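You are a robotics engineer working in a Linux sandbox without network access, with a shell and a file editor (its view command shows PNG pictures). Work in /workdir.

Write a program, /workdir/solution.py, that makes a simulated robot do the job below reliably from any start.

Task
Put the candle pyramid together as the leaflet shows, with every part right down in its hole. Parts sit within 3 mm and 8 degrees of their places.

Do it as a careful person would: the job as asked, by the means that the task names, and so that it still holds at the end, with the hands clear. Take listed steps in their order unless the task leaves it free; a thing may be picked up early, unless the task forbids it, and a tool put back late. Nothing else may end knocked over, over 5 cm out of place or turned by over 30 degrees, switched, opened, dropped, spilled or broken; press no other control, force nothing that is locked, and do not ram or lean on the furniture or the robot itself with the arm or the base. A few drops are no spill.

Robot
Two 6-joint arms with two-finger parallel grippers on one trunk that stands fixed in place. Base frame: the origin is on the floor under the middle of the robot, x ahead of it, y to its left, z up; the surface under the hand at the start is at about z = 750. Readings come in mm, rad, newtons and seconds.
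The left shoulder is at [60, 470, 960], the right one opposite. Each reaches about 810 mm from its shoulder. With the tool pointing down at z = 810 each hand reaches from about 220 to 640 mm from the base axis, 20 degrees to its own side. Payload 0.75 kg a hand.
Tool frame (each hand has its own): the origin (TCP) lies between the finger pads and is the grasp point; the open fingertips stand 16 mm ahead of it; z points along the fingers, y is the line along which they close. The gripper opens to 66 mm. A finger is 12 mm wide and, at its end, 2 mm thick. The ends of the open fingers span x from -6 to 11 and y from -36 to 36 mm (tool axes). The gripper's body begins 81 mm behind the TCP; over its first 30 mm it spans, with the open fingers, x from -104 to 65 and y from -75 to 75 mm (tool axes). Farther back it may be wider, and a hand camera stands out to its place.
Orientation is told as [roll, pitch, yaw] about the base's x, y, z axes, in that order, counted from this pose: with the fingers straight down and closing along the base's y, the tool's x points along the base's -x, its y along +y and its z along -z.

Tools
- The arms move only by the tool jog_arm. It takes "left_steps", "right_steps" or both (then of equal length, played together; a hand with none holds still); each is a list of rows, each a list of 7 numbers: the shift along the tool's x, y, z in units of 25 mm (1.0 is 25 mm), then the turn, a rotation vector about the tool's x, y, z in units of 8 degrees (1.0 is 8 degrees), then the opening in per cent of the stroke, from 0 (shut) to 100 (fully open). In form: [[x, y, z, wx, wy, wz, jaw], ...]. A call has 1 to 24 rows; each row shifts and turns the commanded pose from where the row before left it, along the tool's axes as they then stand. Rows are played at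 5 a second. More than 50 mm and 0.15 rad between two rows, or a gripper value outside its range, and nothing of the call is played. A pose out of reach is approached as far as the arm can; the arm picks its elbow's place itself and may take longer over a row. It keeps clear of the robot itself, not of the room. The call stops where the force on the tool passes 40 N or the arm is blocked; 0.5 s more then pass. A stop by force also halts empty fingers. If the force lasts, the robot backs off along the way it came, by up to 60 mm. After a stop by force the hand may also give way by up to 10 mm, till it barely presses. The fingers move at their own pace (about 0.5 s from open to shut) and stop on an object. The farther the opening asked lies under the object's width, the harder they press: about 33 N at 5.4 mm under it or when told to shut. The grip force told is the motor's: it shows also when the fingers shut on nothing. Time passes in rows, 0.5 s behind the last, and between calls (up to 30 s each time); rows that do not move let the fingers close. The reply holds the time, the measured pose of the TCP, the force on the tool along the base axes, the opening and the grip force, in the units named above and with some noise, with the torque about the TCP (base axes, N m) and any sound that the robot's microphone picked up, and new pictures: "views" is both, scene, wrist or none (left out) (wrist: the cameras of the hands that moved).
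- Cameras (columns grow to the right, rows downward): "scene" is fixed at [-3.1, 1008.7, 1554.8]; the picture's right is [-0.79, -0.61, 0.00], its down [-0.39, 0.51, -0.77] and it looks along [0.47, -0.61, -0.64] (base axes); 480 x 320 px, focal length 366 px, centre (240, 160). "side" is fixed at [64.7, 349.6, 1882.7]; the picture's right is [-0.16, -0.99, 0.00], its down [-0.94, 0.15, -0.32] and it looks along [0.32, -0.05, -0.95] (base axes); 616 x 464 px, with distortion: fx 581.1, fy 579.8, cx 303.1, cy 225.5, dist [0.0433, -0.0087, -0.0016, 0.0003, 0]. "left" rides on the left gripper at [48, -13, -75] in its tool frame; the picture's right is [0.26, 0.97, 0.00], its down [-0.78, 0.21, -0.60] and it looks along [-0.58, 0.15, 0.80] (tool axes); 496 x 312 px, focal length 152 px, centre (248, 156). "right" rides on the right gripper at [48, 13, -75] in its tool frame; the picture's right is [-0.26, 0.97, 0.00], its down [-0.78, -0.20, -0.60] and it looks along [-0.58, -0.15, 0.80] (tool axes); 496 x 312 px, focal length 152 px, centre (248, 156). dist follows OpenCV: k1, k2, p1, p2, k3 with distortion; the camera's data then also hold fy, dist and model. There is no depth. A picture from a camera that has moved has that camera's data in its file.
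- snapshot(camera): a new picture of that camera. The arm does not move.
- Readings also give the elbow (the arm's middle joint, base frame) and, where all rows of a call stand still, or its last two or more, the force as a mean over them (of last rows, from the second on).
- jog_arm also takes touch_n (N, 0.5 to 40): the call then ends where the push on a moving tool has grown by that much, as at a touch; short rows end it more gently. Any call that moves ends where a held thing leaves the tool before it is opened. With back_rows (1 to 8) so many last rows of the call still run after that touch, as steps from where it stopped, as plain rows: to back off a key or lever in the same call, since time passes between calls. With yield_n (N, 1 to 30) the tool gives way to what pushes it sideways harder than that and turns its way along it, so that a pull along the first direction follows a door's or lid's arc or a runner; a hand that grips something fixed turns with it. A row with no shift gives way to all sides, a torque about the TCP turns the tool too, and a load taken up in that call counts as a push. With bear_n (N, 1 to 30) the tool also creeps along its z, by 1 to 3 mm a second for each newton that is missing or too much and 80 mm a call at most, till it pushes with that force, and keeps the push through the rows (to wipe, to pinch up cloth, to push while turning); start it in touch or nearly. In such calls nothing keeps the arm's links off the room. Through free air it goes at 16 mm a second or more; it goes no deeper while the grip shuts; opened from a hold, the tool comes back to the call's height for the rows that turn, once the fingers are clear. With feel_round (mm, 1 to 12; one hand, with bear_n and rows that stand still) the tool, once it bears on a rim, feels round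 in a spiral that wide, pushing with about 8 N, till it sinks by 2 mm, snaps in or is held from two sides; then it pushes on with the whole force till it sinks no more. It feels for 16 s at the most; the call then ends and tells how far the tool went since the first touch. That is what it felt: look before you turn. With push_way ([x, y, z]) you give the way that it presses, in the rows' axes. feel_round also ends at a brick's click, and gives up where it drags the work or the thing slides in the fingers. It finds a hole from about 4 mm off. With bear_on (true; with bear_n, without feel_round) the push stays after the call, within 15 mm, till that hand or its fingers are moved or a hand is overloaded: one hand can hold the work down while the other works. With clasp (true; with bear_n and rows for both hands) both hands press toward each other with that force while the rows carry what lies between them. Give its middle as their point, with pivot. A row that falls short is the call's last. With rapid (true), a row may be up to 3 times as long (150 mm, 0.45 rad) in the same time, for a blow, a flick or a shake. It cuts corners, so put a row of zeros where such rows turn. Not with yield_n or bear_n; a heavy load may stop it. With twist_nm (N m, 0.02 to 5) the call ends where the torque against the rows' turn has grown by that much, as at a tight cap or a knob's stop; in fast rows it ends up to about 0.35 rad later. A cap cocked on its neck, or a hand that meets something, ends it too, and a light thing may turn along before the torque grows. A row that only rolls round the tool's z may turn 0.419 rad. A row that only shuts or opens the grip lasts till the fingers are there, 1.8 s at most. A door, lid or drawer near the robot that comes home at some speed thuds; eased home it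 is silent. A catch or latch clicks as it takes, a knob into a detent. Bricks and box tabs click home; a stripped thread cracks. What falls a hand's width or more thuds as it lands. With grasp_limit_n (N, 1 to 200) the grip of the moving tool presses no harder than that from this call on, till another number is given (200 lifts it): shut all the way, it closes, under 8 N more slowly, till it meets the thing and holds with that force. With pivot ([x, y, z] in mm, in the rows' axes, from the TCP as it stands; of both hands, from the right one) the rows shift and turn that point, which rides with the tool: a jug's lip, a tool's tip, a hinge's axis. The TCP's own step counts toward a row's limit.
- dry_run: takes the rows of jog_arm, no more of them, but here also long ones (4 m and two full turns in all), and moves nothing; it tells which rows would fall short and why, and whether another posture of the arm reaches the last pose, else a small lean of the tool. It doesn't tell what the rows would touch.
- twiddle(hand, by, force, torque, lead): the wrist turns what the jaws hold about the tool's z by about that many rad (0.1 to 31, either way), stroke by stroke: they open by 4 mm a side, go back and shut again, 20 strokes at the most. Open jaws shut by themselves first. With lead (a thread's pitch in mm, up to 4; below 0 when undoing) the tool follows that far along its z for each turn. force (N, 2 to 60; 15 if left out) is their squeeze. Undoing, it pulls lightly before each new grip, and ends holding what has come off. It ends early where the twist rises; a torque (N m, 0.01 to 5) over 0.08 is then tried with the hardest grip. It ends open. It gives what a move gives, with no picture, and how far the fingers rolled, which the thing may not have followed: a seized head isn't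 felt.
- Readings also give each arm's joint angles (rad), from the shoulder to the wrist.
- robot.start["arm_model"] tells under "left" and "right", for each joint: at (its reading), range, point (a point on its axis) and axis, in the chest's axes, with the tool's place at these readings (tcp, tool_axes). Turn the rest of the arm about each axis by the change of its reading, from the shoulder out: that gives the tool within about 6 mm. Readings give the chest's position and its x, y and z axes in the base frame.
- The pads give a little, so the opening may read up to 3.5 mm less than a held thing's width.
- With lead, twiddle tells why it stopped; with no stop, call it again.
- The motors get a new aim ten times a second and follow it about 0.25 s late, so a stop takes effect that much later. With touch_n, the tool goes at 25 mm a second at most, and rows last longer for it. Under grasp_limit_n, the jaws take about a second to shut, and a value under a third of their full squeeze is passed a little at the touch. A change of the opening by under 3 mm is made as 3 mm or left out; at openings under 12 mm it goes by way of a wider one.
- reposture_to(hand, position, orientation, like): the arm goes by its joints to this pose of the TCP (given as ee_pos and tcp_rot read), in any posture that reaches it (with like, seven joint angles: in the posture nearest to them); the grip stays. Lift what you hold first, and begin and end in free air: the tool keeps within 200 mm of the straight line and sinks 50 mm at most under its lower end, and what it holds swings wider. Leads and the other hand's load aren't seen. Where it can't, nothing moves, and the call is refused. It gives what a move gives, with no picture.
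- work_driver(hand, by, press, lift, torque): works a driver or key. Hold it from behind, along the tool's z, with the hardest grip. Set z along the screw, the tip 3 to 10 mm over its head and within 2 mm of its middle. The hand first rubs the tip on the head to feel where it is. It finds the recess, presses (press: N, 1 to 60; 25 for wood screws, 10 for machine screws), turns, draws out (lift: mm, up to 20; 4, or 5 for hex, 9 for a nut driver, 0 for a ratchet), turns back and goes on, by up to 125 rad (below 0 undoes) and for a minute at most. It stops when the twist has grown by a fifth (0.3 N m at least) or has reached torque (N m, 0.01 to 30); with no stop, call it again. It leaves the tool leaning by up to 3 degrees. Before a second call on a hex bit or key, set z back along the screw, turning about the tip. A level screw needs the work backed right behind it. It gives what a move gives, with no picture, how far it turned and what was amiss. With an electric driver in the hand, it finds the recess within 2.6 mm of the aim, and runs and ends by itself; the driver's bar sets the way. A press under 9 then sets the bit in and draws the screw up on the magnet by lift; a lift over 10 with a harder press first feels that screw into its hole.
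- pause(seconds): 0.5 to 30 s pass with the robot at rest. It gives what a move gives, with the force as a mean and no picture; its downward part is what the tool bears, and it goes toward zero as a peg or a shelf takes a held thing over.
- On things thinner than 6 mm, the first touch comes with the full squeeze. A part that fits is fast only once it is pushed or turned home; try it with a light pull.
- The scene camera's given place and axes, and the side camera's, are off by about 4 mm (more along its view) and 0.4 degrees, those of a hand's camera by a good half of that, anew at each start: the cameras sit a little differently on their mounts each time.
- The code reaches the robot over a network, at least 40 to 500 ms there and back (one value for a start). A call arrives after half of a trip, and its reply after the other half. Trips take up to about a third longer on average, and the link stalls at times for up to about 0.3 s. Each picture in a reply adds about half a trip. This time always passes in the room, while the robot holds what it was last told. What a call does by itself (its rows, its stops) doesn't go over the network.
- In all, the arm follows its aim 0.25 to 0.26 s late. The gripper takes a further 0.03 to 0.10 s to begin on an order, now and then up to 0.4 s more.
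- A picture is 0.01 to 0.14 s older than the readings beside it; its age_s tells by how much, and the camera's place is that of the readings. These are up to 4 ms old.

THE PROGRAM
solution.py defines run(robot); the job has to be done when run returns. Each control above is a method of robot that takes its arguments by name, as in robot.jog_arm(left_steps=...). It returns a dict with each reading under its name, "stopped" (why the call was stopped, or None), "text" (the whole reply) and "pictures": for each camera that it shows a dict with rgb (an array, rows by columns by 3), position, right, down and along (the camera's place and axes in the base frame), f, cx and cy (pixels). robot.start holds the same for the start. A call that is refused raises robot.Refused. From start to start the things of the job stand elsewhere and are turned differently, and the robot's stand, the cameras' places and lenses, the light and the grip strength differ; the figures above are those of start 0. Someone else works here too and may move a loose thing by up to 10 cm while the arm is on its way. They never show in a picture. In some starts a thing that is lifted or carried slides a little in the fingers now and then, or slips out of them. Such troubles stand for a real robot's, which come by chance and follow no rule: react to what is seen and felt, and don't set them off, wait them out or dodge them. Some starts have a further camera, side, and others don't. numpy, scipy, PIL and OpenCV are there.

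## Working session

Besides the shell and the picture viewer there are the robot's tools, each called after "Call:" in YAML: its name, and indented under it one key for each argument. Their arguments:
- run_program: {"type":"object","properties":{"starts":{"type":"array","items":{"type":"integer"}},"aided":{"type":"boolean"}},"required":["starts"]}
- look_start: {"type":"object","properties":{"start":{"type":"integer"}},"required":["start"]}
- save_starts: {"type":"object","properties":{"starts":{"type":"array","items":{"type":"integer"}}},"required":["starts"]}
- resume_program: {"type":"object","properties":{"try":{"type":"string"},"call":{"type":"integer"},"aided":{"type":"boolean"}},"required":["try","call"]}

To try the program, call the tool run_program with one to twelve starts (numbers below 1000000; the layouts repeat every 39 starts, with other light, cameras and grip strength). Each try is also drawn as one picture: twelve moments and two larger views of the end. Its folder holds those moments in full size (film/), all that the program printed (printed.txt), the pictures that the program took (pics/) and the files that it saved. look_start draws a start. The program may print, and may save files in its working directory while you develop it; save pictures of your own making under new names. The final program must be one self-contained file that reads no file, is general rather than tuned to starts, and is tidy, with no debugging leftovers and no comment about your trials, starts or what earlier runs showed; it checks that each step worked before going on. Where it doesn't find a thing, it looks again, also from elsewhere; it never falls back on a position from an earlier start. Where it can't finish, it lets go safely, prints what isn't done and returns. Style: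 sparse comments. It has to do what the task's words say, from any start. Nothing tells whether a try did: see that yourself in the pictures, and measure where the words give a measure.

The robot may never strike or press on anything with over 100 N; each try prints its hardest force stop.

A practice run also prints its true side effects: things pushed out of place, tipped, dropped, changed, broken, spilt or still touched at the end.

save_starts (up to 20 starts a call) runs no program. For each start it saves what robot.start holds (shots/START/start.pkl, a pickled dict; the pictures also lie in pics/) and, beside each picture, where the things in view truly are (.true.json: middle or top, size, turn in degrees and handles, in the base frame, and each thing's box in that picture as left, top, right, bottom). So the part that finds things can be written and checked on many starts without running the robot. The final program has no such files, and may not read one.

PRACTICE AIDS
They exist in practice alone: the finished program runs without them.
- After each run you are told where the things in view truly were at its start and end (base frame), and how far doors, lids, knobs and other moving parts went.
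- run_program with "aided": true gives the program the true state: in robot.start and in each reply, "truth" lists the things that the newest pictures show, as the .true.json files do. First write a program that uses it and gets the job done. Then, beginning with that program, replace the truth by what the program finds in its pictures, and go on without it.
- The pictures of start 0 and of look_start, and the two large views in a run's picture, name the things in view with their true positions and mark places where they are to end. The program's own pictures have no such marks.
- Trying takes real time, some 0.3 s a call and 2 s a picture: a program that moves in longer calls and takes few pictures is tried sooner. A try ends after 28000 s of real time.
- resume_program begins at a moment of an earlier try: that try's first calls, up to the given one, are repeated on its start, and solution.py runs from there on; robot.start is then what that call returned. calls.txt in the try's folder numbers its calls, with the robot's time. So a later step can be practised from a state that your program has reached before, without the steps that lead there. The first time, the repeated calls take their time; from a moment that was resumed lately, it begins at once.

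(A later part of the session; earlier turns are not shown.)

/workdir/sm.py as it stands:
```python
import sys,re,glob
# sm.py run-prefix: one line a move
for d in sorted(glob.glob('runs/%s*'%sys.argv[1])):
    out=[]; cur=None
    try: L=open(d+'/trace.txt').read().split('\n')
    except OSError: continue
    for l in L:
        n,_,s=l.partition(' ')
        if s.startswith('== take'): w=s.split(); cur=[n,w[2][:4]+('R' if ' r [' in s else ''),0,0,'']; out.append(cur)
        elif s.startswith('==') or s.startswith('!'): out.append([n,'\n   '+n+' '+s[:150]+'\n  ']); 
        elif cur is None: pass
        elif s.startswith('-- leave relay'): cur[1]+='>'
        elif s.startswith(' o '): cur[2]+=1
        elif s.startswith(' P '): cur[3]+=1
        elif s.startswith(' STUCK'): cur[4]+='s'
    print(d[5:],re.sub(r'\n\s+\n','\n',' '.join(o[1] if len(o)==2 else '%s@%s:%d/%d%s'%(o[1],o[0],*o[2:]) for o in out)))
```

Call:
run_program:
  starts: [90,78,81,85,87,92,93,94,99,104,109,111]
  aided: true

```text
start 90: the program ran to its end; ended at 3105 s after 2081 calls; force stops 0; side effects: none; picture: runs/027_start90/film.png
truly, at the start (base frame, mm): snow disc middle [355.0, 155.0, 787.0], turned -90.0 degrees; wooden fir middle [299.0, 371.0, 794.0], turned -112.0 degrees; wooden snowman middle [298.0, 262.0, 793.0], turned -55.0 degrees; turned post middle [360.0, 460.0, 838.0], turned -90.0 degrees; pyramid candle middle [360.0, 45.0, 797.0], turned -90.0 degrees; turned post middle [440.0, 460.0, 838.0], turned -90.0 degrees; pyramid candle middle [440.0, 45.0, 797.0], turned -90.0 degrees; turned post middle [520.0, 460.0, 838.0], turned -90.0 degrees; pyramid candle middle [520.0, 45.0, 797.0], turned -90.0 degrees; turned post middle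 [600.0, 460.0, 838.0], turned -90.0 degrees; pyramid candle middle [600.0, 45.0, 797.0], turned -90.0 degrees; cross frame middle [575.0, 577.0, 767.0], turned -136.0 degrees; hub shaft middle [548.0, 119.0, 795.0], turned -128.0 degrees; wooden vane middle [284.0, 632.0, 763.0], turned 70.0 degrees; wooden vane middle [430.0, 594.0, 777.0], turned 90.0 degrees; wooden vane middle [340.0, -75.0, 777.0], turned -90.0 degrees
truly, at the end (base frame, mm): snow disc middle [511.0, 273.0, 793.0], turned -66.0 degrees; wooden fir middle [525.0, 242.0, 821.0], turned 126.0 degrees; wooden snowman middle [497.0, 304.0, 820.0], turned -42.0 degrees; turned post middle [466.0, 324.0, 838.0], turned -28.0 degrees; pyramid candle middle [505.0, 190.0, 819.0], turned 16.0 degrees; turned post middle [459.0, 228.0, 838.0], turned -135.0 degrees; pyramid candle middle [594.0, 267.0, 819.0], turned -94.0 degrees; turned post middle [562.0, 317.0, 838.0], turned -107.0 degrees; pyramid candle middle [517.0, 355.0, 819.0], turned -155.0 degrees; turned post middle [555.0, 221.0, 838.0], turned -112.0 degrees; pyramid candle middle [428.0, 279.0, 819.0], turned -20.0 degrees; cross frame middle [511.0, 273.0, 897.0], turned -94.0 degrees; hub shaft middle [511.0, 273.0, 887.0], turned 51.0 degrees; wooden vane middle [555.0, 329.0, 946.0], turned 51.0 degrees; wooden vane middle [440.0, 285.0, 946.0], turned 171.0 degrees; wooden vane middle [581.0, 263.0, 946.0], turned -9.0 degrees
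trouble: the post is not where it was
trouble: the cross frame is not where it was
trouble: the candle does not go in
trouble: the vane hangs badly in the hand
the pyramid is complete

start 78: the program ran to its end; ended at 3126 s after 2289 calls; force stops 0; side effects: none; picture: runs/027_start78/film.png
truly, at the start (base frame, mm): snow disc middle [286.0, 201.0, 781.0], turned 177.0 degrees; wooden fir middle [393.0, 469.0, 794.0], turned 58.0 degrees; wooden snowman middle [307.0, 436.0, 793.0], turned 161.0 degrees; turned post middle [360.0, 510.0, 838.0], turned -90.0 degrees; pyramid candle middle [360.0, 95.0, 797.0], turned -90.0 degrees; turned post middle [440.0, 510.0, 838.0], turned -90.0 degrees; pyramid candle middle [440.0, 95.0, 797.0], turned -90.0 degrees; turned post middle [520.0, 510.0, 838.0], turned -90.0 degrees; pyramid candle middle [520.0, 95.0, 797.0], turned -89.0 degrees; turned post middle [600.0, 510.0, 838.0], turned -90.0 degrees; pyramid candle middle [600.0, 95.0, 797.0], turned -90.0 degrees; cross frame middle [632.0, 703.0, 767.0], turned 174.0 degrees; hub shaft middle [498.0, 52.0, 829.0], turned -39.0 degrees; wooden vane middle [314.0, 583.0, 769.0], turned -39.0 degrees; wooden vane middle [430.0, 644.0, 777.0], turned 90.0 degrees; wooden vane middle [340.0, -25.0, 777.0], turned -90.0 degrees
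truly, at the end (base frame, mm): snow disc middle [496.0, 344.0, 793.0], turned 76.0 degrees; wooden fir middle [488.0, 311.0, 821.0], turned -58.0 degrees; wooden snowman middle [504.0, 377.0, 820.0], turned 27.0 degrees; turned post middle [544.0, 296.0, 838.0], turned -134.0 degrees; pyramid candle middle [579.0, 344.0, 819.0], turned -171.0 degrees; turned post middle [448.0, 296.0, 838.0], turned -133.0 degrees; pyramid candle middle [496.0, 427.0, 819.0], turned -131.0 degrees; turned post middle [448.0, 392.0, 838.0], turned -109.0 degrees; pyramid candle middle [496.0, 261.0, 819.0], turned 31.0 degrees; turned post middle [544.0, 392.0, 838.0], turned -107.0 degrees; pyramid candle middle [413.0, 344.0, 819.0], turned -10.0 degrees; cross frame middle [496.0, 344.0, 897.0], turned 90.0 degrees; hub shaft middle [496.0, 344.0, 887.0], turned 113.0 degrees; wooden vane middle [425.0, 353.0, 946.0], turned 173.0 degrees; wooden vane middle [539.0, 401.0, 946.0], turned 53.0 degrees; wooden vane middle [567.0, 335.0, 946.0], turned -7.0 degrees
trouble: the hub shaft is not where it was
trouble: the vane does not go in
trouble: the vane does not go in
the pyramid is complete

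start 81: the program ran to its end; ended at 1302 s after 815 calls; force stops 0; side effects: none; picture: runs/027_start81/film.png
truly, at the start (base frame, mm): snow disc middle [335.0, 148.0, 785.0], turned -97.0 degrees; wooden fir middle [485.0, 453.0, 794.0], turned -172.0 degrees; wooden snowman middle [452.0, 372.0, 793.0], turned 171.0 degrees; turned post middle [360.0, 410.0, 838.0], turned -90.0 degrees; pyramid candle middle [360.0, -5.0, 797.0], turned -90.0 degrees; turned post middle [440.0, 410.0, 838.0], turned -90.0 degrees; pyramid candle middle [436.0, -7.0, 798.0], turned -95.0 degrees; turned post middle [520.0, 410.0, 838.0], turned -90.0 degrees; pyramid candle middle [523.0, -8.0, 798.0], turned -84.0 degrees; turned post middle [600.0, 410.0, 838.0], turned -90.0 degrees; pyramid candle middle [600.0, -5.0, 797.0], turned -90.0 degrees; cross frame middle [635.0, 534.0, 767.0], turned -48.0 degrees; hub shaft middle [483.0, -111.0, 829.0], turned 86.0 degrees; wooden vane middle [340.0, 544.0, 777.0], turned 90.0 degrees; wooden vane middle [430.0, 545.0, 777.0], turned 90.0 degrees; wooden vane middle [340.0, -125.0, 777.0], turned -90.0 degrees
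truly, at the end (base frame, mm): snow disc middle [423.0, 279.0, 793.0], turned -106.0 degrees; wooden fir middle [413.0, 246.0, 821.0], turned -118.0 degrees; wooden snowman middle [432.0, 312.0, 820.0], turned 81.0 degrees; turned post middle [468.0, 229.0, 838.0], turned -5.0 degrees; pyramid candle middle [253.0, 46.0, 797.0], turned -93.0 degrees; turned post middle [382.0, 330.0, 837.0], turned -178.0 degrees; pyramid candle middle [329.0, 40.0, 798.0], turned -98.0 degrees; turned post middle [372.0, 235.0, 838.0], turned 113.0 degrees; pyramid candle middle [416.0, 34.0, 798.0], turned -87.0 degrees; turned post middle [474.0, 325.0, 838.0], turned -114.0 degrees; pyramid candle middle [493.0, 33.0, 797.0], turned -93.0 degrees; cross frame middle [423.0, 279.0, 907.0], turned -94.0 degrees; hub shaft middle [373.0, -66.0, 829.0], turned 82.0 degrees; wooden vane middle [264.0, 596.0, 777.0], turned 87.0 degrees; wooden vane middle [354.0, 591.0, 777.0], turned 87.0 degrees; wooden vane middle [226.0, -72.0, 777.0], turned -93.0 degrees
trouble: the post is not where it was
trouble: the post is not where it was
trouble: the post is not where it was
trouble: the post is not right down
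trouble: the post is not right down
trouble: the post is not where it was
trouble: the cross frame is not right down
not done: 1 x cross frame, 4 x candle, 1 x hub shaft, 6 x vane

start 85: the program ran to its end; ended at 1778 s after 1157 calls; force stops 0; side effects: none; picture: runs/027_start85/film.png
truly, at the start (base frame, mm): snow disc middle [295.0, 174.0, 783.0], turned 56.0 degrees; wooden fir middle [424.0, 113.0, 794.0], turned 142.0 degrees; wooden snowman middle [375.0, 388.0, 793.0], turned -19.0 degrees; turned post middle [360.0, 460.0, 838.0], turned -90.0 degrees; pyramid candle middle [360.0, 45.0, 797.0], turned -90.0 degrees; turned post middle [440.0, 460.0, 838.0], turned -90.0 degrees; pyramid candle middle [440.0, 45.0, 797.0], turned -90.0 degrees; turned post middle [520.0, 460.0, 838.0], turned -90.0 degrees; pyramid candle middle [520.0, 45.0, 797.0], turned -90.0 degrees; turned post middle [600.0, 460.0, 838.0], turned -90.0 degrees; pyramid candle middle [600.0, 45.0, 797.0], turned -90.0 degrees; cross frame middle [534.0, 637.0, 767.0], turned 14.0 degrees; hub shaft middle [559.0, 112.0, 795.0], turned -64.0 degrees; wooden vane middle [303.0, 442.0, 764.0], turned -71.0 degrees; wooden vane middle [430.0, 595.0, 777.0], turned 90.0 degrees; wooden vane middle [340.0, -75.0, 777.0], turned -90.0 degrees
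truly, at the end (base frame, mm): snow disc middle [523.0, 291.0, 793.0], turned -145.0 degrees; wooden fir middle [551.0, 310.0, 821.0], turned 163.0 degrees; wooden snowman middle [495.0, 272.0, 820.0], turned -164.0 degrees; turned post middle [475.0, 339.0, 838.0], turned -109.0 degrees; pyramid candle middle [523.0, 208.0, 819.0], turned 60.0 degrees; turned post middle [475.0, 243.0, 838.0], turned -121.0 degrees; turned post middle [571.0, 339.0, 838.0], turned -108.0 degrees; pyramid candle middle [523.0, 374.0, 819.0], turned -151.0 degrees; turned post middle [571.0, 243.0, 838.0], turned -109.0 degrees; pyramid candle middle [440.0, 291.0, 819.0], turned -40.0 degrees; cross frame middle [523.0, 291.0, 897.0], turned 0.0 degrees; hub shaft middle [522.0, 291.0, 887.0], turned 9.0 degrees; wooden vane middle [452.0, 280.0, 946.0], turned -171.0 degrees; wooden vane middle [548.0, 357.0, 946.0], turned 69.0 degrees; wooden vane middle [567.0, 235.0, 946.0], turned -51.0 degrees; wooden vane middle [593.0, 301.0, 946.0], turned 9.0 degrees
trouble: the fir is not right down
trouble: there is no way to bring a vane to its place
trouble: there is no way to bring a vane to its place
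trouble: there is no way to bring a vane to its place
trouble: there is no way to bring a vane to its place
trouble: there is no way to bring a vane to its place
trouble: there is no way to bring a vane to its place
not done: 2 x vane

start 87: the program ran to its end; ended at 2003 s after 1379 calls; force stops 0; side effects: none; picture: runs/027_start87/film.png
truly, at the start (base frame, mm): snow disc middle [341.0, 106.0, 782.0], turned 64.0 degrees; wooden fir middle [364.0, 423.0, 794.0], turned 37.0 degrees; wooden snowman middle [383.0, 304.0, 793.0], turned -91.0 degrees; turned post middle [410.0, 410.0, 838.0], turned -90.0 degrees; pyramid candle middle [410.0, -5.0, 797.0], turned -90.0 degrees; turned post middle [490.0, 410.0, 838.0], turned -90.0 degrees; pyramid candle middle [490.0, -5.0, 797.0], turned -90.0 degrees; turned post middle [570.0, 410.0, 838.0], turned -90.0 degrees; pyramid candle middle [570.0, -5.0, 797.0], turned -90.0 degrees; turned post middle [650.0, 410.0, 838.0], turned -90.0 degrees; pyramid candle middle [650.0, -5.0, 797.0], turned -90.0 degrees; cross frame middle [671.0, 567.0, 767.0], turned 89.0 degrees; hub shaft middle [524.0, 69.0, 795.0], turned -179.0 degrees; wooden vane middle [390.0, 544.0, 777.0], turned 90.0 degrees; wooden vane middle [480.0, 545.0, 777.0], turned 90.0 degrees; wooden vane middle [374.0, -142.0, 764.0], turned -34.0 degrees
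truly, at the end (base frame, mm): snow disc middle [548.0, 249.0, 793.0], turned 138.0 degrees; wooden fir middle [573.0, 226.0, 821.0], turned 74.0 degrees; wooden snowman middle [523.0, 272.0, 820.0], turned -89.0 degrees; turned post middle [597.0, 202.0, 838.0], turned -107.0 degrees; pyramid candle middle [630.0, 251.0, 819.0], turned -10.0 degrees; turned post middle [594.0, 298.0, 838.0], turned -96.0 degrees; pyramid candle middle [549.0, 166.0, 819.0], turned 1.0 degrees; turned post middle [501.0, 200.0, 838.0], turned -106.0 degrees; pyramid candle middle [545.0, 332.0, 819.0], turned -149.0 degrees; turned post middle [498.0, 296.0, 838.0], turned -97.0 degrees; pyramid candle middle [465.0, 247.0, 819.0], turned -83.0 degrees; cross frame middle [547.0, 249.0, 897.0], turned 2.0 degrees; hub shaft middle [547.0, 250.0, 887.0], turned 148.0 degrees; wooden vane middle [610.0, 283.0, 946.0], turned 28.0 degrees; wooden vane middle [485.0, 215.0, 946.0], turned -152.0 degrees; wooden vane middle [608.0, 212.0, 946.0], turned -32.0 degrees
the pyramid is complete

start 92: the program ran to its end; ended at 2010 s after 1302 calls; force stops 0; side effects: none; picture: runs/027_start92/film.png
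truly, at the start (base frame, mm): snow disc middle [298.0, 121.0, 783.0], turned -47.0 degrees; wooden fir middle [389.0, 242.0, 774.0], turned 99.0 degrees; wooden snowman middle [340.0, 453.0, 793.0], turned 120.0 degrees; turned post middle [360.0, 410.0, 838.0], turned -90.0 degrees; pyramid candle middle [360.0, -5.0, 797.0], turned -90.0 degrees; turned post middle [440.0, 410.0, 838.0], turned -90.0 degrees; pyramid candle middle [440.0, -5.0, 797.0], turned -90.0 degrees; turned post middle [520.0, 410.0, 838.0], turned -90.0 degrees; pyramid candle middle [520.0, -5.0, 797.0], turned -90.0 degrees; turned post middle [600.0, 410.0, 838.0], turned -90.0 degrees; pyramid candle middle [600.0, -5.0, 797.0], turned -90.0 degrees; cross frame middle [608.0, 563.0, 767.0], turned 45.0 degrees; hub shaft middle [564.0, 79.0, 795.0], turned -72.0 degrees; wooden vane middle [313.0, 544.0, 764.0], turned 40.0 degrees; wooden vane middle [430.0, 544.0, 777.0], turned 90.0 degrees; wooden vane middle [311.0, -153.0, 764.0], turned -52.0 degrees
truly, at the end (base frame, mm): snow disc middle [524.0, 240.0, 793.0], turned 82.0 degrees; wooden fir middle [520.0, 206.0, 821.0], turned 94.0 degrees; wooden snowman middle [529.0, 273.0, 820.0], turned 156.0 degrees; turned post middle [573.0, 192.0, 838.0], turned -110.0 degrees; pyramid candle middle [607.0, 240.0, 819.0], turned -79.0 degrees; turned post middle [572.0, 288.0, 838.0], turned -97.0 degrees; pyramid candle middle [525.0, 157.0, 819.0], turned 20.0 degrees; turned post middle [477.0, 192.0, 838.0], turned -103.0 degrees; pyramid candle middle [524.0, 323.0, 819.0], turned -121.0 degrees; turned post middle [476.0, 288.0, 838.0], turned -102.0 degrees; pyramid candle middle [441.0, 240.0, 819.0], turned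 -99.0 degrees; cross frame middle [524.0, 240.0, 897.0], turned 0.0 degrees; hub shaft middle [523.0, 240.0, 887.0], turned 92.0 degrees; wooden vane middle [463.0, 202.0, 946.0], turned -148.0 degrees; wooden vane middle [460.0, 273.0, 946.0], turned 152.0 degrees; wooden vane middle [587.0, 207.0, 946.0], turned -28.0 degrees
trouble: the grip on the vane is wrong
trouble: the vane is not where it was
the pyramid is complete

start 93: the program ran to its end; ended at 3234 s after 1710 calls; force stops 0; side effects: none; picture: runs/027_start93/film.png
truly, at the start (base frame, mm): snow disc middle [300.0, 129.0, 783.0], turned -91.0 degrees; wooden fir middle [306.0, 47.0, 794.0], turned 130.0 degrees; wooden snowman middle [337.0, 237.0, 793.0], turned 66.0 degrees; turned post middle [360.0, 460.0, 838.0], turned -90.0 degrees; pyramid candle middle [360.0, 45.0, 797.0], turned -90.0 degrees; turned post middle [440.0, 460.0, 838.0], turned -90.0 degrees; pyramid candle middle [440.0, 45.0, 797.0], turned -90.0 degrees; turned post middle [520.0, 460.0, 838.0], turned -90.0 degrees; pyramid candle middle [517.0, 42.0, 798.0], turned -96.0 degrees; turned post middle [600.0, 460.0, 838.0], turned -90.0 degrees; pyramid candle middle [600.0, 45.0, 797.0], turned -90.0 degrees; cross frame middle [611.0, 576.0, 767.0], turned 40.0 degrees; hub shaft middle [518.0, 127.0, 829.0], turned -58.0 degrees; wooden vane middle [332.0, 403.0, 764.0], turned -9.0 degrees; wooden vane middle [430.0, 594.0, 777.0], turned 90.0 degrees; wooden vane middle [340.0, -75.0, 777.0], turned -90.0 degrees
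truly, at the end (base frame, mm): snow disc middle [550.0, 249.0, 793.0], turned 68.0 degrees; wooden fir middle [538.0, 217.0, 821.0], turned 171.0 degrees; wooden snowman middle [563.0, 280.0, 820.0], turned 115.0 degrees; turned post middle [568.0, 314.0, 838.0], turned -110.0 degrees; pyramid candle middle [622.0, 291.0, 819.0], turned -178.0 degrees; turned post middle [534.0, 183.0, 838.0], turned -119.0 degrees; pyramid candle middle [593.0, 177.0, 819.0], turned -51.0 degrees; turned post middle [617.0, 231.0, 838.0], turned -109.0 degrees; pyramid candle middle [509.0, 320.0, 819.0], turned -76.0 degrees; turned post middle [485.0, 265.0, 838.0], turned 128.0 degrees; pyramid candle middle [479.0, 207.0, 819.0], turned -30.0 degrees; cross frame middle [551.0, 249.0, 897.0], turned -59.0 degrees; hub shaft middle [551.0, 249.0, 887.0], turned 96.0 degrees; wooden vane middle [486.0, 278.0, 946.0], turned 156.0 degrees; wooden vane middle [558.0, 178.0, 946.0], turned -84.0 degrees; wooden vane middle [616.0, 220.0, 946.0], turned -24.0 degrees
trouble: the post is not where it was
trouble: no clear way for the left arm
trouble: the fir hangs badly in the hand
trouble: the fir hangs badly in the hand
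trouble: the grip on the snowman is wrong
the pyramid is complete

start 94: the program ran to its end; ended at 2598 s after 1677 calls; force stops 0; side effects: none; picture: runs/027_start94/film.png
truly, at the start (base frame, mm): snow disc middle [346.0, 110.0, 783.0], turned 44.0 degrees; wooden fir middle [560.0, 448.0, 794.0], turned -85.0 degrees; wooden snowman middle [392.0, 337.0, 774.0], turned 158.0 degrees; turned post middle [410.0, 410.0, 838.0], turned -90.0 degrees; pyramid candle middle [410.0, -5.0, 797.0], turned -90.0 degrees; turned post middle [490.0, 410.0, 838.0], turned -90.0 degrees; pyramid candle middle [490.0, -5.0, 797.0], turned -90.0 degrees; turned post middle [570.0, 410.0, 838.0], turned -90.0 degrees; pyramid candle middle [570.0, -5.0, 797.0], turned -90.0 degrees; turned post middle [650.0, 410.0, 838.0], turned -90.0 degrees; pyramid candle middle [650.0, -5.0, 797.0], turned -90.0 degrees; cross frame middle [644.0, 558.0, 767.0], turned 114.0 degrees; hub shaft middle [516.0, 82.0, 795.0], turned -73.0 degrees; wooden vane middle [348.0, 572.0, 764.0], turned 59.0 degrees; wooden vane middle [480.0, 544.0, 777.0], turned 90.0 degrees; wooden vane middle [390.0, -125.0, 777.0], turned -90.0 degrees
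truly, at the end (base frame, mm): snow disc middle [546.0, 237.0, 793.0], turned 118.0 degrees; wooden fir middle [562.0, 207.0, 821.0], turned -10.0 degrees; wooden snowman middle [530.0, 267.0, 820.0], turned -136.0 degrees; turned post middle [594.0, 190.0, 838.0], turned -108.0 degrees; pyramid candle middle [629.0, 238.0, 819.0], turned -140.0 degrees; turned post middle [498.0, 189.0, 838.0], turned -109.0 degrees; pyramid candle middle [546.0, 155.0, 819.0], turned 0.0 degrees; turned post middle [593.0, 286.0, 838.0], turned -99.0 degrees; pyramid candle middle [545.0, 320.0, 819.0], turned -160.0 degrees; turned post middle [497.0, 285.0, 838.0], turned -98.0 degrees; pyramid candle middle [463.0, 237.0, 819.0], turned -99.0 degrees; cross frame middle [546.0, 238.0, 897.0], turned 90.0 degrees; hub shaft middle [545.0, 237.0, 887.0], turned 61.0 degrees; wooden vane middle [510.0, 175.0, 946.0], turned -119.0 degrees; wooden vane middle [509.0, 299.0, 946.0], turned 121.0 degrees; wooden vane middle [617.0, 238.0, 946.0], turned 1.0 degrees
the pyramid is complete

start 99: the program ran to its end; ended at 2743 s after 1471 calls; force stops 0; side effects: none; picture: runs/027_start99/film.png
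truly, at the start (base frame, mm): snow disc middle [405.0, 5.0, 787.0], turned -90.0 degrees; wooden fir middle [396.0, 260.0, 794.0], turned -169.0 degrees; wooden snowman middle [537.0, -20.0, 793.0], turned 8.0 degrees; turned post middle [410.0, 310.0, 838.0], turned -90.0 degrees; pyramid candle middle [410.0, -105.0, 797.0], turned -90.0 degrees; turned post middle [490.0, 310.0, 838.0], turned -90.0 degrees; pyramid candle middle [490.0, -105.0, 797.0], turned -90.0 degrees; turned post middle [570.0, 310.0, 838.0], turned -90.0 degrees; pyramid candle middle [570.0, -105.0, 797.0], turned -90.0 degrees; turned post middle [650.0, 310.0, 838.0], turned -90.0 degrees; pyramid candle middle [650.0, -105.0, 797.0], turned -90.0 degrees; cross frame middle [602.0, 497.0, 767.0], turned 143.0 degrees; hub shaft middle [615.0, -28.0, 795.0], turned -113.0 degrees; wooden vane middle [390.0, 444.0, 777.0], turned 90.0 degrees; wooden vane middle [480.0, 444.0, 777.0], turned 90.0 degrees; wooden vane middle [390.0, -225.0, 777.0], turned -90.0 degrees
truly, at the end (base frame, mm): snow disc middle [490.0, 177.0, 793.0], turned -76.0 degrees; wooden fir middle [498.0, 144.0, 821.0], turned 39.0 degrees; wooden snowman middle [482.0, 210.0, 820.0], turned 52.0 degrees; turned post middle [445.0, 228.0, 838.0], turned -105.0 degrees; pyramid candle middle [573.0, 173.0, 819.0], turned -82.0 degrees; turned post middle [541.0, 222.0, 838.0], turned -105.0 degrees; pyramid candle middle [486.0, 94.0, 819.0], turned -22.0 degrees; turned post middle [535.0, 126.0, 838.0], turned -108.0 degrees; pyramid candle middle [495.0, 260.0, 819.0], turned -174.0 degrees; turned post middle [440.0, 132.0, 838.0], turned -117.0 degrees; pyramid candle middle [407.0, 182.0, 819.0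], turned -25.0 degrees; cross frame middle [490.0, 177.0, 897.0], turned 87.0 degrees; hub shaft middle [490.0, 177.0, 887.0], turned 124.0 degrees; wooden vane middle [450.0, 236.0, 946.0], turned 124.0 degrees; wooden vane middle [459.0, 112.0, 946.0], turned -116.0 degrees; wooden vane middle [561.0, 181.0, 946.0], turned 4.0 degrees
trouble: the hub shaft is not where it was
trouble: the vane is not where it was
trouble: there is no way to bring a vane to its place
trouble: there is no way to bring a vane to its place
trouble: a candle is missing
trouble: a candle is missing
trouble: a candle is missing
not done: 1 x candle, 1 x vane

start 104: the program ran to its end; ended at 1838 s after 1170 calls; force stops 0; side effects: none; picture: runs/027_start104/film.png
truly, at the start (base frame, mm): snow disc middle [336.0, 82.0, 787.0], turned 23.0 degrees; wooden fir middle [315.0, 356.0, 794.0], turned 3.0 degrees; wooden snowman middle [312.0, 207.0, 793.0], turned 46.0 degrees; turned post middle [360.0, 410.0, 838.0], turned -90.0 degrees; pyramid candle middle [360.0, -5.0, 797.0], turned -90.0 degrees; turned post middle [440.0, 410.0, 838.0], turned -90.0 degrees; pyramid candle middle [416.0, -54.0, 769.0], turned -87.0 degrees; turned post middle [520.0, 410.0, 838.0], turned -90.0 degrees; pyramid candle middle [522.0, -8.0, 798.0], turned -91.0 degrees; turned post middle [600.0, 410.0, 838.0], turned -90.0 degrees; pyramid candle middle [600.0, -5.0, 797.0], turned -90.0 degrees; cross frame middle [541.0, 607.0, 767.0], turned -164.0 degrees; hub shaft middle [508.0, 2.0, 784.0], turned -26.0 degrees; wooden vane middle [340.0, 544.0, 777.0], turned 90.0 degrees; wooden vane middle [430.0, 545.0, 777.0], turned 90.0 degrees; wooden vane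 middle [340.0, -125.0, 777.0], turned -90.0 degrees
truly, at the end (base frame, mm): snow disc middle [499.0, 220.0, 793.0], turned 47.0 degrees; wooden fir middle [523.0, 245.0, 821.0], turned -114.0 degrees; wooden snowman middle [476.0, 195.0, 820.0], turned 55.0 degrees; turned post middle [546.0, 171.0, 838.0], turned -112.0 degrees; pyramid candle middle [582.0, 218.0, 819.0], turned -80.0 degrees; turned post middle [548.0, 267.0, 838.0], turned -101.0 degrees; turned post middle [450.0, 173.0, 838.0], turned -108.0 degrees; pyramid candle middle [497.0, 137.0, 819.0], turned -3.0 degrees; turned post middle [452.0, 269.0, 838.0], turned -103.0 degrees; pyramid candle middle [501.0, 303.0, 819.0], turned -22.0 degrees; cross frame middle [499.0, 220.0, 897.0], turned 89.0 degrees; hub shaft middle [499.0, 220.0, 887.0], turned 174.0 degrees; wooden vane middle [541.0, 278.0, 946.0], turned 54.0 degrees; wooden vane middle [529.0, 155.0, 946.0], turned -66.0 degrees; wooden vane middle [428.0, 227.0, 946.0], turned 174.0 degrees; wooden vane middle [571.0, 213.0, 946.0], turned -6.0 degrees
the pyramid is complete

start 109: the program ran to its end; ended at 2803 s after 1810 calls; force stops 0; side effects: none; picture: runs/027_start109/film.png
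truly, at the start (base frame, mm): snow disc middle [315.0, 129.0, 784.0], turned -103.0 degrees; wooden fir middle [390.0, 259.0, 774.0], turned -86.0 degrees; wooden snowman middle [477.0, 103.0, 793.0], turned -57.0 degrees; turned post middle [360.0, 410.0, 838.0], turned -90.0 degrees; pyramid candle middle [360.0, -5.0, 797.0], turned -90.0 degrees; turned post middle [440.0, 410.0, 838.0], turned -90.0 degrees; pyramid candle middle [441.0, -5.0, 797.0], turned -90.0 degrees; turned post middle [520.0, 410.0, 838.0], turned -90.0 degrees; pyramid candle middle [522.0, -8.0, 798.0], turned -89.0 degrees; turned post middle [600.0, 410.0, 838.0], turned -90.0 degrees; pyramid candle middle [600.0, -5.0, 797.0], turned -90.0 degrees; cross frame middle [587.0, 605.0, 767.0], turned 61.0 degrees; hub shaft middle [486.0, -40.0, 828.0], turned -36.0 degrees; wooden vane middle [340.0, 544.0, 777.0], turned 90.0 degrees; wooden vane middle [430.0, 545.0, 777.0], turned 90.0 degrees; wooden vane middle [340.0, -125.0, 777.0], turned -90.0 degrees
truly, at the end (base frame, mm): snow disc middle [499.0, 251.0, 793.0], turned -53.0 degrees; wooden fir middle [519.0, 224.0, 821.0], turned -70.0 degrees; wooden snowman middle [479.0, 278.0, 820.0], turned -30.0 degrees; turned post middle [450.0, 298.0, 838.0], turned -96.0 degrees; pyramid candle middle [582.0, 253.0, 819.0], turned -78.0 degrees; turned post middle [549.0, 204.0, 838.0], turned -113.0 degrees; pyramid candle middle [501.0, 168.0, 819.0], turned 21.0 degrees; turned post middle [546.0, 300.0, 838.0], turned -96.0 degrees; pyramid candle middle [416.0, 249.0, 819.0], turned 73.0 degrees; turned post middle [452.0, 202.0, 838.0], turned -112.0 degrees; pyramid candle middle [497.0, 334.0, 819.0], turned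 -170.0 degrees; cross frame middle [499.0, 251.0, 897.0], turned 1.0 degrees; hub shaft middle [499.0, 251.0, 887.0], turned 55.0 degrees; wooden vane middle [428.0, 257.0, 946.0], turned 175.0 degrees; wooden vane middle [570.0, 244.0, 946.0], turned -5.0 degrees; wooden vane middle [528.0, 185.0, 946.0], turned -65.0 degrees
trouble: no clear way for the left arm
trouble: the candle does not go in
trouble: the candle is not where it was
the pyramid is complete

start 111: the program ran to its end; ended at 1112 s after 636 calls; force stops 0; side effects: py shaft is still touched; picture: runs/027_start111/film.png
truly, at the start (base frame, mm): snow disc middle [355.0, 205.0, 787.0], turned -90.0 degrees; wooden fir middle [348.0, 402.0, 794.0], turned -118.0 degrees; wooden snowman middle [357.0, 314.0, 793.0], turned 167.0 degrees; turned post middle [360.0, 510.0, 838.0], turned -90.0 degrees; pyramid candle middle [360.0, 95.0, 797.0], turned -90.0 degrees; turned post middle [440.0, 510.0, 838.0], turned -90.0 degrees; pyramid candle middle [440.0, 95.0, 797.0], turned -90.0 degrees; turned post middle [520.0, 510.0, 838.0], turned -90.0 degrees; pyramid candle middle [520.0, 95.0, 797.0], turned -90.0 degrees; turned post middle [600.0, 510.0, 838.0], turned -90.0 degrees; pyramid candle middle [600.0, 95.0, 797.0], turned -90.0 degrees; cross frame middle [536.0, 618.0, 767.0], turned 166.0 degrees; hub shaft middle [553.0, 164.0, 795.0], turned -178.0 degrees; wooden vane middle [340.0, 644.0, 777.0], turned 90.0 degrees; wooden vane middle [430.0, 645.0, 777.0], turned 90.0 degrees; wooden vane middle [340.0, -25.0, 777.0], turned -90.0 degrees
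truly, at the end (base frame, mm): snow disc middle [523.0, 341.0, 793.0], turned -73.0 degrees; wooden fir middle [533.0, 309.0, 821.0], turned 108.0 degrees; wooden snowman middle [513.0, 374.0, 820.0], turned -178.0 degrees; turned post middle [571.0, 293.0, 838.0], turned -128.0 degrees; pyramid candle middle [606.0, 340.0, 819.0], turned -103.0 degrees; turned post middle [475.0, 293.0, 838.0], turned -129.0 degrees; pyramid candle middle [523.0, 424.0, 819.0], turned -121.0 degrees; turned post middle [475.0, 389.0, 838.0], turned -113.0 degrees; pyramid candle middle [523.0, 258.0, 819.0], turned 10.0 degrees; turned post middle [571.0, 388.0, 838.0], turned -102.0 degrees; pyramid candle middle [440.0, 341.0, 819.0], turned -51.0 degrees; cross frame middle [523.0, 341.0, 897.0], turned 180.0 degrees; hub shaft middle [590.0, 165.0, 872.0], turned 78.0 degrees; wooden vane middle [340.0, 645.0, 777.0], turned 90.0 degrees; wooden vane middle [430.0, 645.0, 777.0], turned 90.0 degrees; wooden vane middle [340.0, -24.0, 777.0], turned -90.0 degrees
trouble: out of the reach of the left arm
trouble: out of the reach of the left arm
trouble: out of the reach of the left arm
trouble: out of the reach of the left arm
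trouble: out of the reach of the left arm
trouble: out of the reach of the left arm
trouble: out of the reach of the left arm
trouble: out of the reach of the left arm
not done: 1 x hub shaft, 6 x vane
```

```bash
cd /workdir && python sm.py 027_start111 | cut -c1-420 && python sm.py 027_start85 | cut -c1-420 && python sm.py 027_start99 | cut -c1-420 && python sm.py 027_start81 | cut -c1-300
```

```text
027_start111 
   42 == survey 19 seated 0
   hub>@42:4/1 snow@96:3/1 fir@135:3/1 snow@168:2/1 post@206:3/2 post@248:2/1 post@285:2/1 post@323:2/1 
   369 == audit [] 7
   cros@369:2/1 cand@405:3/1 cand@449:3/1 cand@485:3/1 cand@531:2/2 
   585 == audit [0.7] 12
   hub@585:0/0 
   615 ! TROUBLE out of the reach of the left arm in take>slide>solved
   619 ! TROUBLE out of the reach of the left arm in recover>withdraw>slide>solved
   622 ! TROUBLE out of the reach of the left arm in recover>withdraw>slide>solved
   625 ! TROUBLE out of the reach of the left arm in recover>withdraw>slide>solved
   628 ! TROUBLE out of the reach of the left arm in recover>withdraw>slide>solved
   631 ! TROUBLE out of the reach of the left arm in recover>withdraw>slide>solved
   634 ! TROUBLE out of the reach of the left arm in recover>withdraw>slide>solved
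  
027_start85 
   29 == survey 19 seated 0
   hub>@29:2/1 snow@64:2/1 fir@98:2/2s 
   134 ! NOT SEATED fir [-2.9,10.5,0.6] t 1 s 0.9
   134 ! TROUBLE the fir is not right down in step>advance>carry_out
   fir@136:4/2s snow@188:2/1 post@218:6/2 post@277:2/1 post@311:2/1 post@342:2/1 
   387 == audit [] 7
   cros@387:3/1 cand@430:2/2 cand@469:2/1 cand@505:3/1 cand@555:2/2 
   606 == audit [0.4] 12
   hub@606:7/2 vane@690:2/1 vane@739:2/1 vane@776:2/1 
   785 ! unsure look 0.74
   788 ! unsure look 0.7
   vane@809:2/1 vaneR>@857:2/1 vane@900:2/1 
   953 ! TROUBLE there is no way to bring a vane to its place in step>advance
   978 == survey 19 seated 18
   978 ! TROUBLE there is no way to bring a vane to its place in step>advance
   1013 ! closer look candle 0.58
   1016 == survey 19 seated 18
   1016 ! TROUBLE there is no way to bring a vane to its place in step>advance
   1055 == survey 19 seated 18
   1055 ! TROUBLE there is no way to bring a vane to its place in step>advance
   1082 ! closer look vane 0.64
   1086 ! unsure look 0
   1100 ! closer look vane 0.64
   1104 ! unsure look 0
   1104 ! NOT SEATED vane [0,0,0.8] t 4 s None
   1104 ! closer look vane 0.4
   1105 ! unsure look 0
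   1109 ! TROUBLE the vane is not where it was in seated
   1109 ! forget vane
   1111 == survey 18 seated 17
   1111 ! TROUBLE there is no way to bring a vane to its place in step>advance
   1153 == survey 19 seated 17
   1153 ! TROUBLE there is no way to bring a vane to its place in step>advance
  
027_start99 
   29 == survey 19 seated 0
   snow@29:2/1 fir@65:2/1 snowR>@95:2/1 snow@133:3/1 post@182:5/2 post@241:2/1 post@282:3/2s post@324:2/1 
   386 == audit [] 7
   cros@386:2/1 
   417 == drag [-47.8,21.1,0] from [577.1,136.5]
   436 == dragged [536.1,162.2] 2.1
   436 == drag [-54.6,16.5,0] from [536.1,162.2]
   458 == dragged [493.1,170.7] -2.12
   cand@458:2/1 cand@499:2/2 candR@536:0/0 
   542 ! TROUBLE the hub shaft is not where it was in take>seize>reach>review>track_loose
   544 ! forget hub shaft
   566 ! closer look candle 0.41
   572 == survey 19 seated 10
   cand@572:3/1 candR@609:6/3s 
   702 == audit [0.8] 12
   hub@702:5/2 vane@768:5/2 vane@828:3/3 vane@876:2/1 vaneR>@915:3/1 vane@960:3/1 vaneR>@1022:2/1 vane@1059:6/4ss vaneR>@1145:2/1 
   1187 == straighten hub shaft 1.01 turn -20 37.92
   1226 == straightened 1.65 23.04
   1226 == straighten hub shaft 1.65 turn -20 23.04
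   1242 == straightened 0.43 3.29
   vane@1242:0/0 
   1263 ! stopped stopped in row 9 (left hand): the held thing left the tool; the commanded pose is now the measured one
   1263 ! TROUBLE the vane is not where it was in approach>reach>travel>follow>play
   1265 ! forget vane
   1287 ! closer look vane 0.58
   1301 ! closer look vane 0.61
   1305 ! unsure look 0.03
   1307 == survey 19 seated 18
   1307 ! TROUBLE there is no way to bring a vane to its place in step>advance
   1310 ! unsure look 0
   1331 ! closer look vane 0.6
   1347 == survey 19 seated 18
   1347 ! TROUBLE there is no way to bring a vane to its place in step>advance
   1371 ! forget candle
   1386 == survey 18 seated 17
   1386 ! TROUBLE a candle is missing in step
   1425 == survey 18 seated 17
   1425 ! TROUBLE a candle is missing in step
   1449 ! closer look vane 0.64
   1467 == survey 18 seated 17
   1467 ! TROUBLE a candle is missing in step
  
027_start81 
   29 == survey 19 seated 0
   snow@29:2/1 fir@63:2/1 snow@99:5/1 post@146:2/1 post@177:2/1 post@212:3/1 
   260 ! TROUBLE the post is not where it was in seated
   264 ! TROUBLE the post is not where it was in seated
   266 ! forget post
   288 ! forget post
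   290 == survey 19 seated 4
   post@290:2/1 post@323:2/2 
   362 == drag [-69,0,0] from [526.1,242.4]
   385 == dragged [458.3,223.6] -4.21
   385 == drag [-1.2,18.8,0] from [458.3,223.6]
   406 == dragged [455.9,242.2] -4.35
   post@406:0/0 
   410 ! TROUBLE the post is not where it was in take>seize>reach>review>track_loose
   412 ! forget post
   448 == survey 19 seated 6
   448 == drag [-25.4,42.4,0] from [455.9,242.2]
   468 == dragged [432.8,284] -3.35
   post@468:0/0 
   472 ! TROUBLE the post is not where it was in take>seize>reach>review>track_loose
   474 ! forget post
   510 == survey 19 seated 6
   post@510:3/2s 
   518 ! unsure look 0.48
   520 ! unsure look 0.2
   530 ! unsure look 0.18
   533 ! unsure look 0.31
   557 ! NOT SEATED post [0.3,2.3,2.8] t 15.9 s 0.79
   557 ! TROUBLE the post is not right down in step>advance>carry_out
   post@559:2/2s 
   599 ! NOT SEATED post [-0.4,0.5,2.1] t 12.7 s 0.65
   599 ! TROUBLE the post is not right down in step>advance>carry_out
   post@601:0/0 
   608 ! replan
   post@608:2/2s 
   641 ! TROUBLE the post is not where it was in seated
   645 ! TROUBLE the post is not where it was in seated
   647 ! forget post
   684 == survey 19 seated 6
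   post@684:4/2s 
   766 == audit [] 7
   cros@766:2/2s 
   776 ! unsure look 0.84
   781 ! unsure look 0.65
   784 ! unsure look 0.72
   811 ! NOT SEATED cross frame [0.2,0.1,9.5] t 6.9 s 0.86
   811 ! TROUBLE the cross frame is not right down in step>advance>carry_out
  
```

```bash
cd /workdir; ls; wc -l src/*.py; diff -r src /tmp/src_027 && echo same
```

```text
build.sh
dev.py
dev_all.py
dev_arm.py
dev_ba.py
dev_cam.py
dev_find.py
dev_fing.py
dev_gmm.py
dev_k.py
dev_kit.py
dev_log.py
dev_shape.py
dev_trace.py
dev_truth.py
dev_views.py
e1.py
e2.py
e3.py
e4.py
e5.py
ed.py
edit1.py
explib.py
fl.py
found.pkl
mont.py
o1.txt
o2.txt
offl.py
pics
pk.py
pk2.py
plot.py
raw.py
runs
shots
show.py
sm.py
solution.py
src
start0
t1.py
t10.py
t11.py
t12.py
t13.py
t14.py
t15.py
t16.py
t17.py
t18.py
t19.py
t2.py
t20.py
t21.py
t22.py
t23.py
t24.py
t25.py
t26.py
t27.py
t28.py
t29.py
t3.py
t30.py
t31.py
t32.py
t33.py
t34.py
t35.py
t36.py
t37.py
t38.py
t39.py
t4.py
t40.py
t41.py
t42.py
t43.py
t44.py
t45.py
t46.py
t47.py
t5.py
t50.py
t51.py
t52.py
t53.py
t54.py
t55.py
t55lib.py
t56.py
t57.py
t58.py
t59.py
t6.py
t60.py
t61.py
t62.py
t63.py
t64.py
t65.py
t66.py
t67.py
t68.py
t69.py
t7.py
t70.py
t71.py
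t72.py
t73.py
t74.py
t75.py
t76.py
t77.py
t78.py
t79.py
t8.py
t9.py
tmp.py
trc.sh
tz.py
v
views_0.pkl
views_35.pkl
x1.py
x2.py
x3.py
x4.py
x5.py
x6.py
x7.py
   293 src/a_geo.py
   172 src/b_parts.py
   243 src/c_vision.py
   164 src/d_arm.py
   315 src/e_cell.py
   200 src/f_paths.py
   170 src/g_find.py
   303 src/h_plan.py
   448 src/i_hands.py
   355 src/j_job.py
  2663 total
same
```

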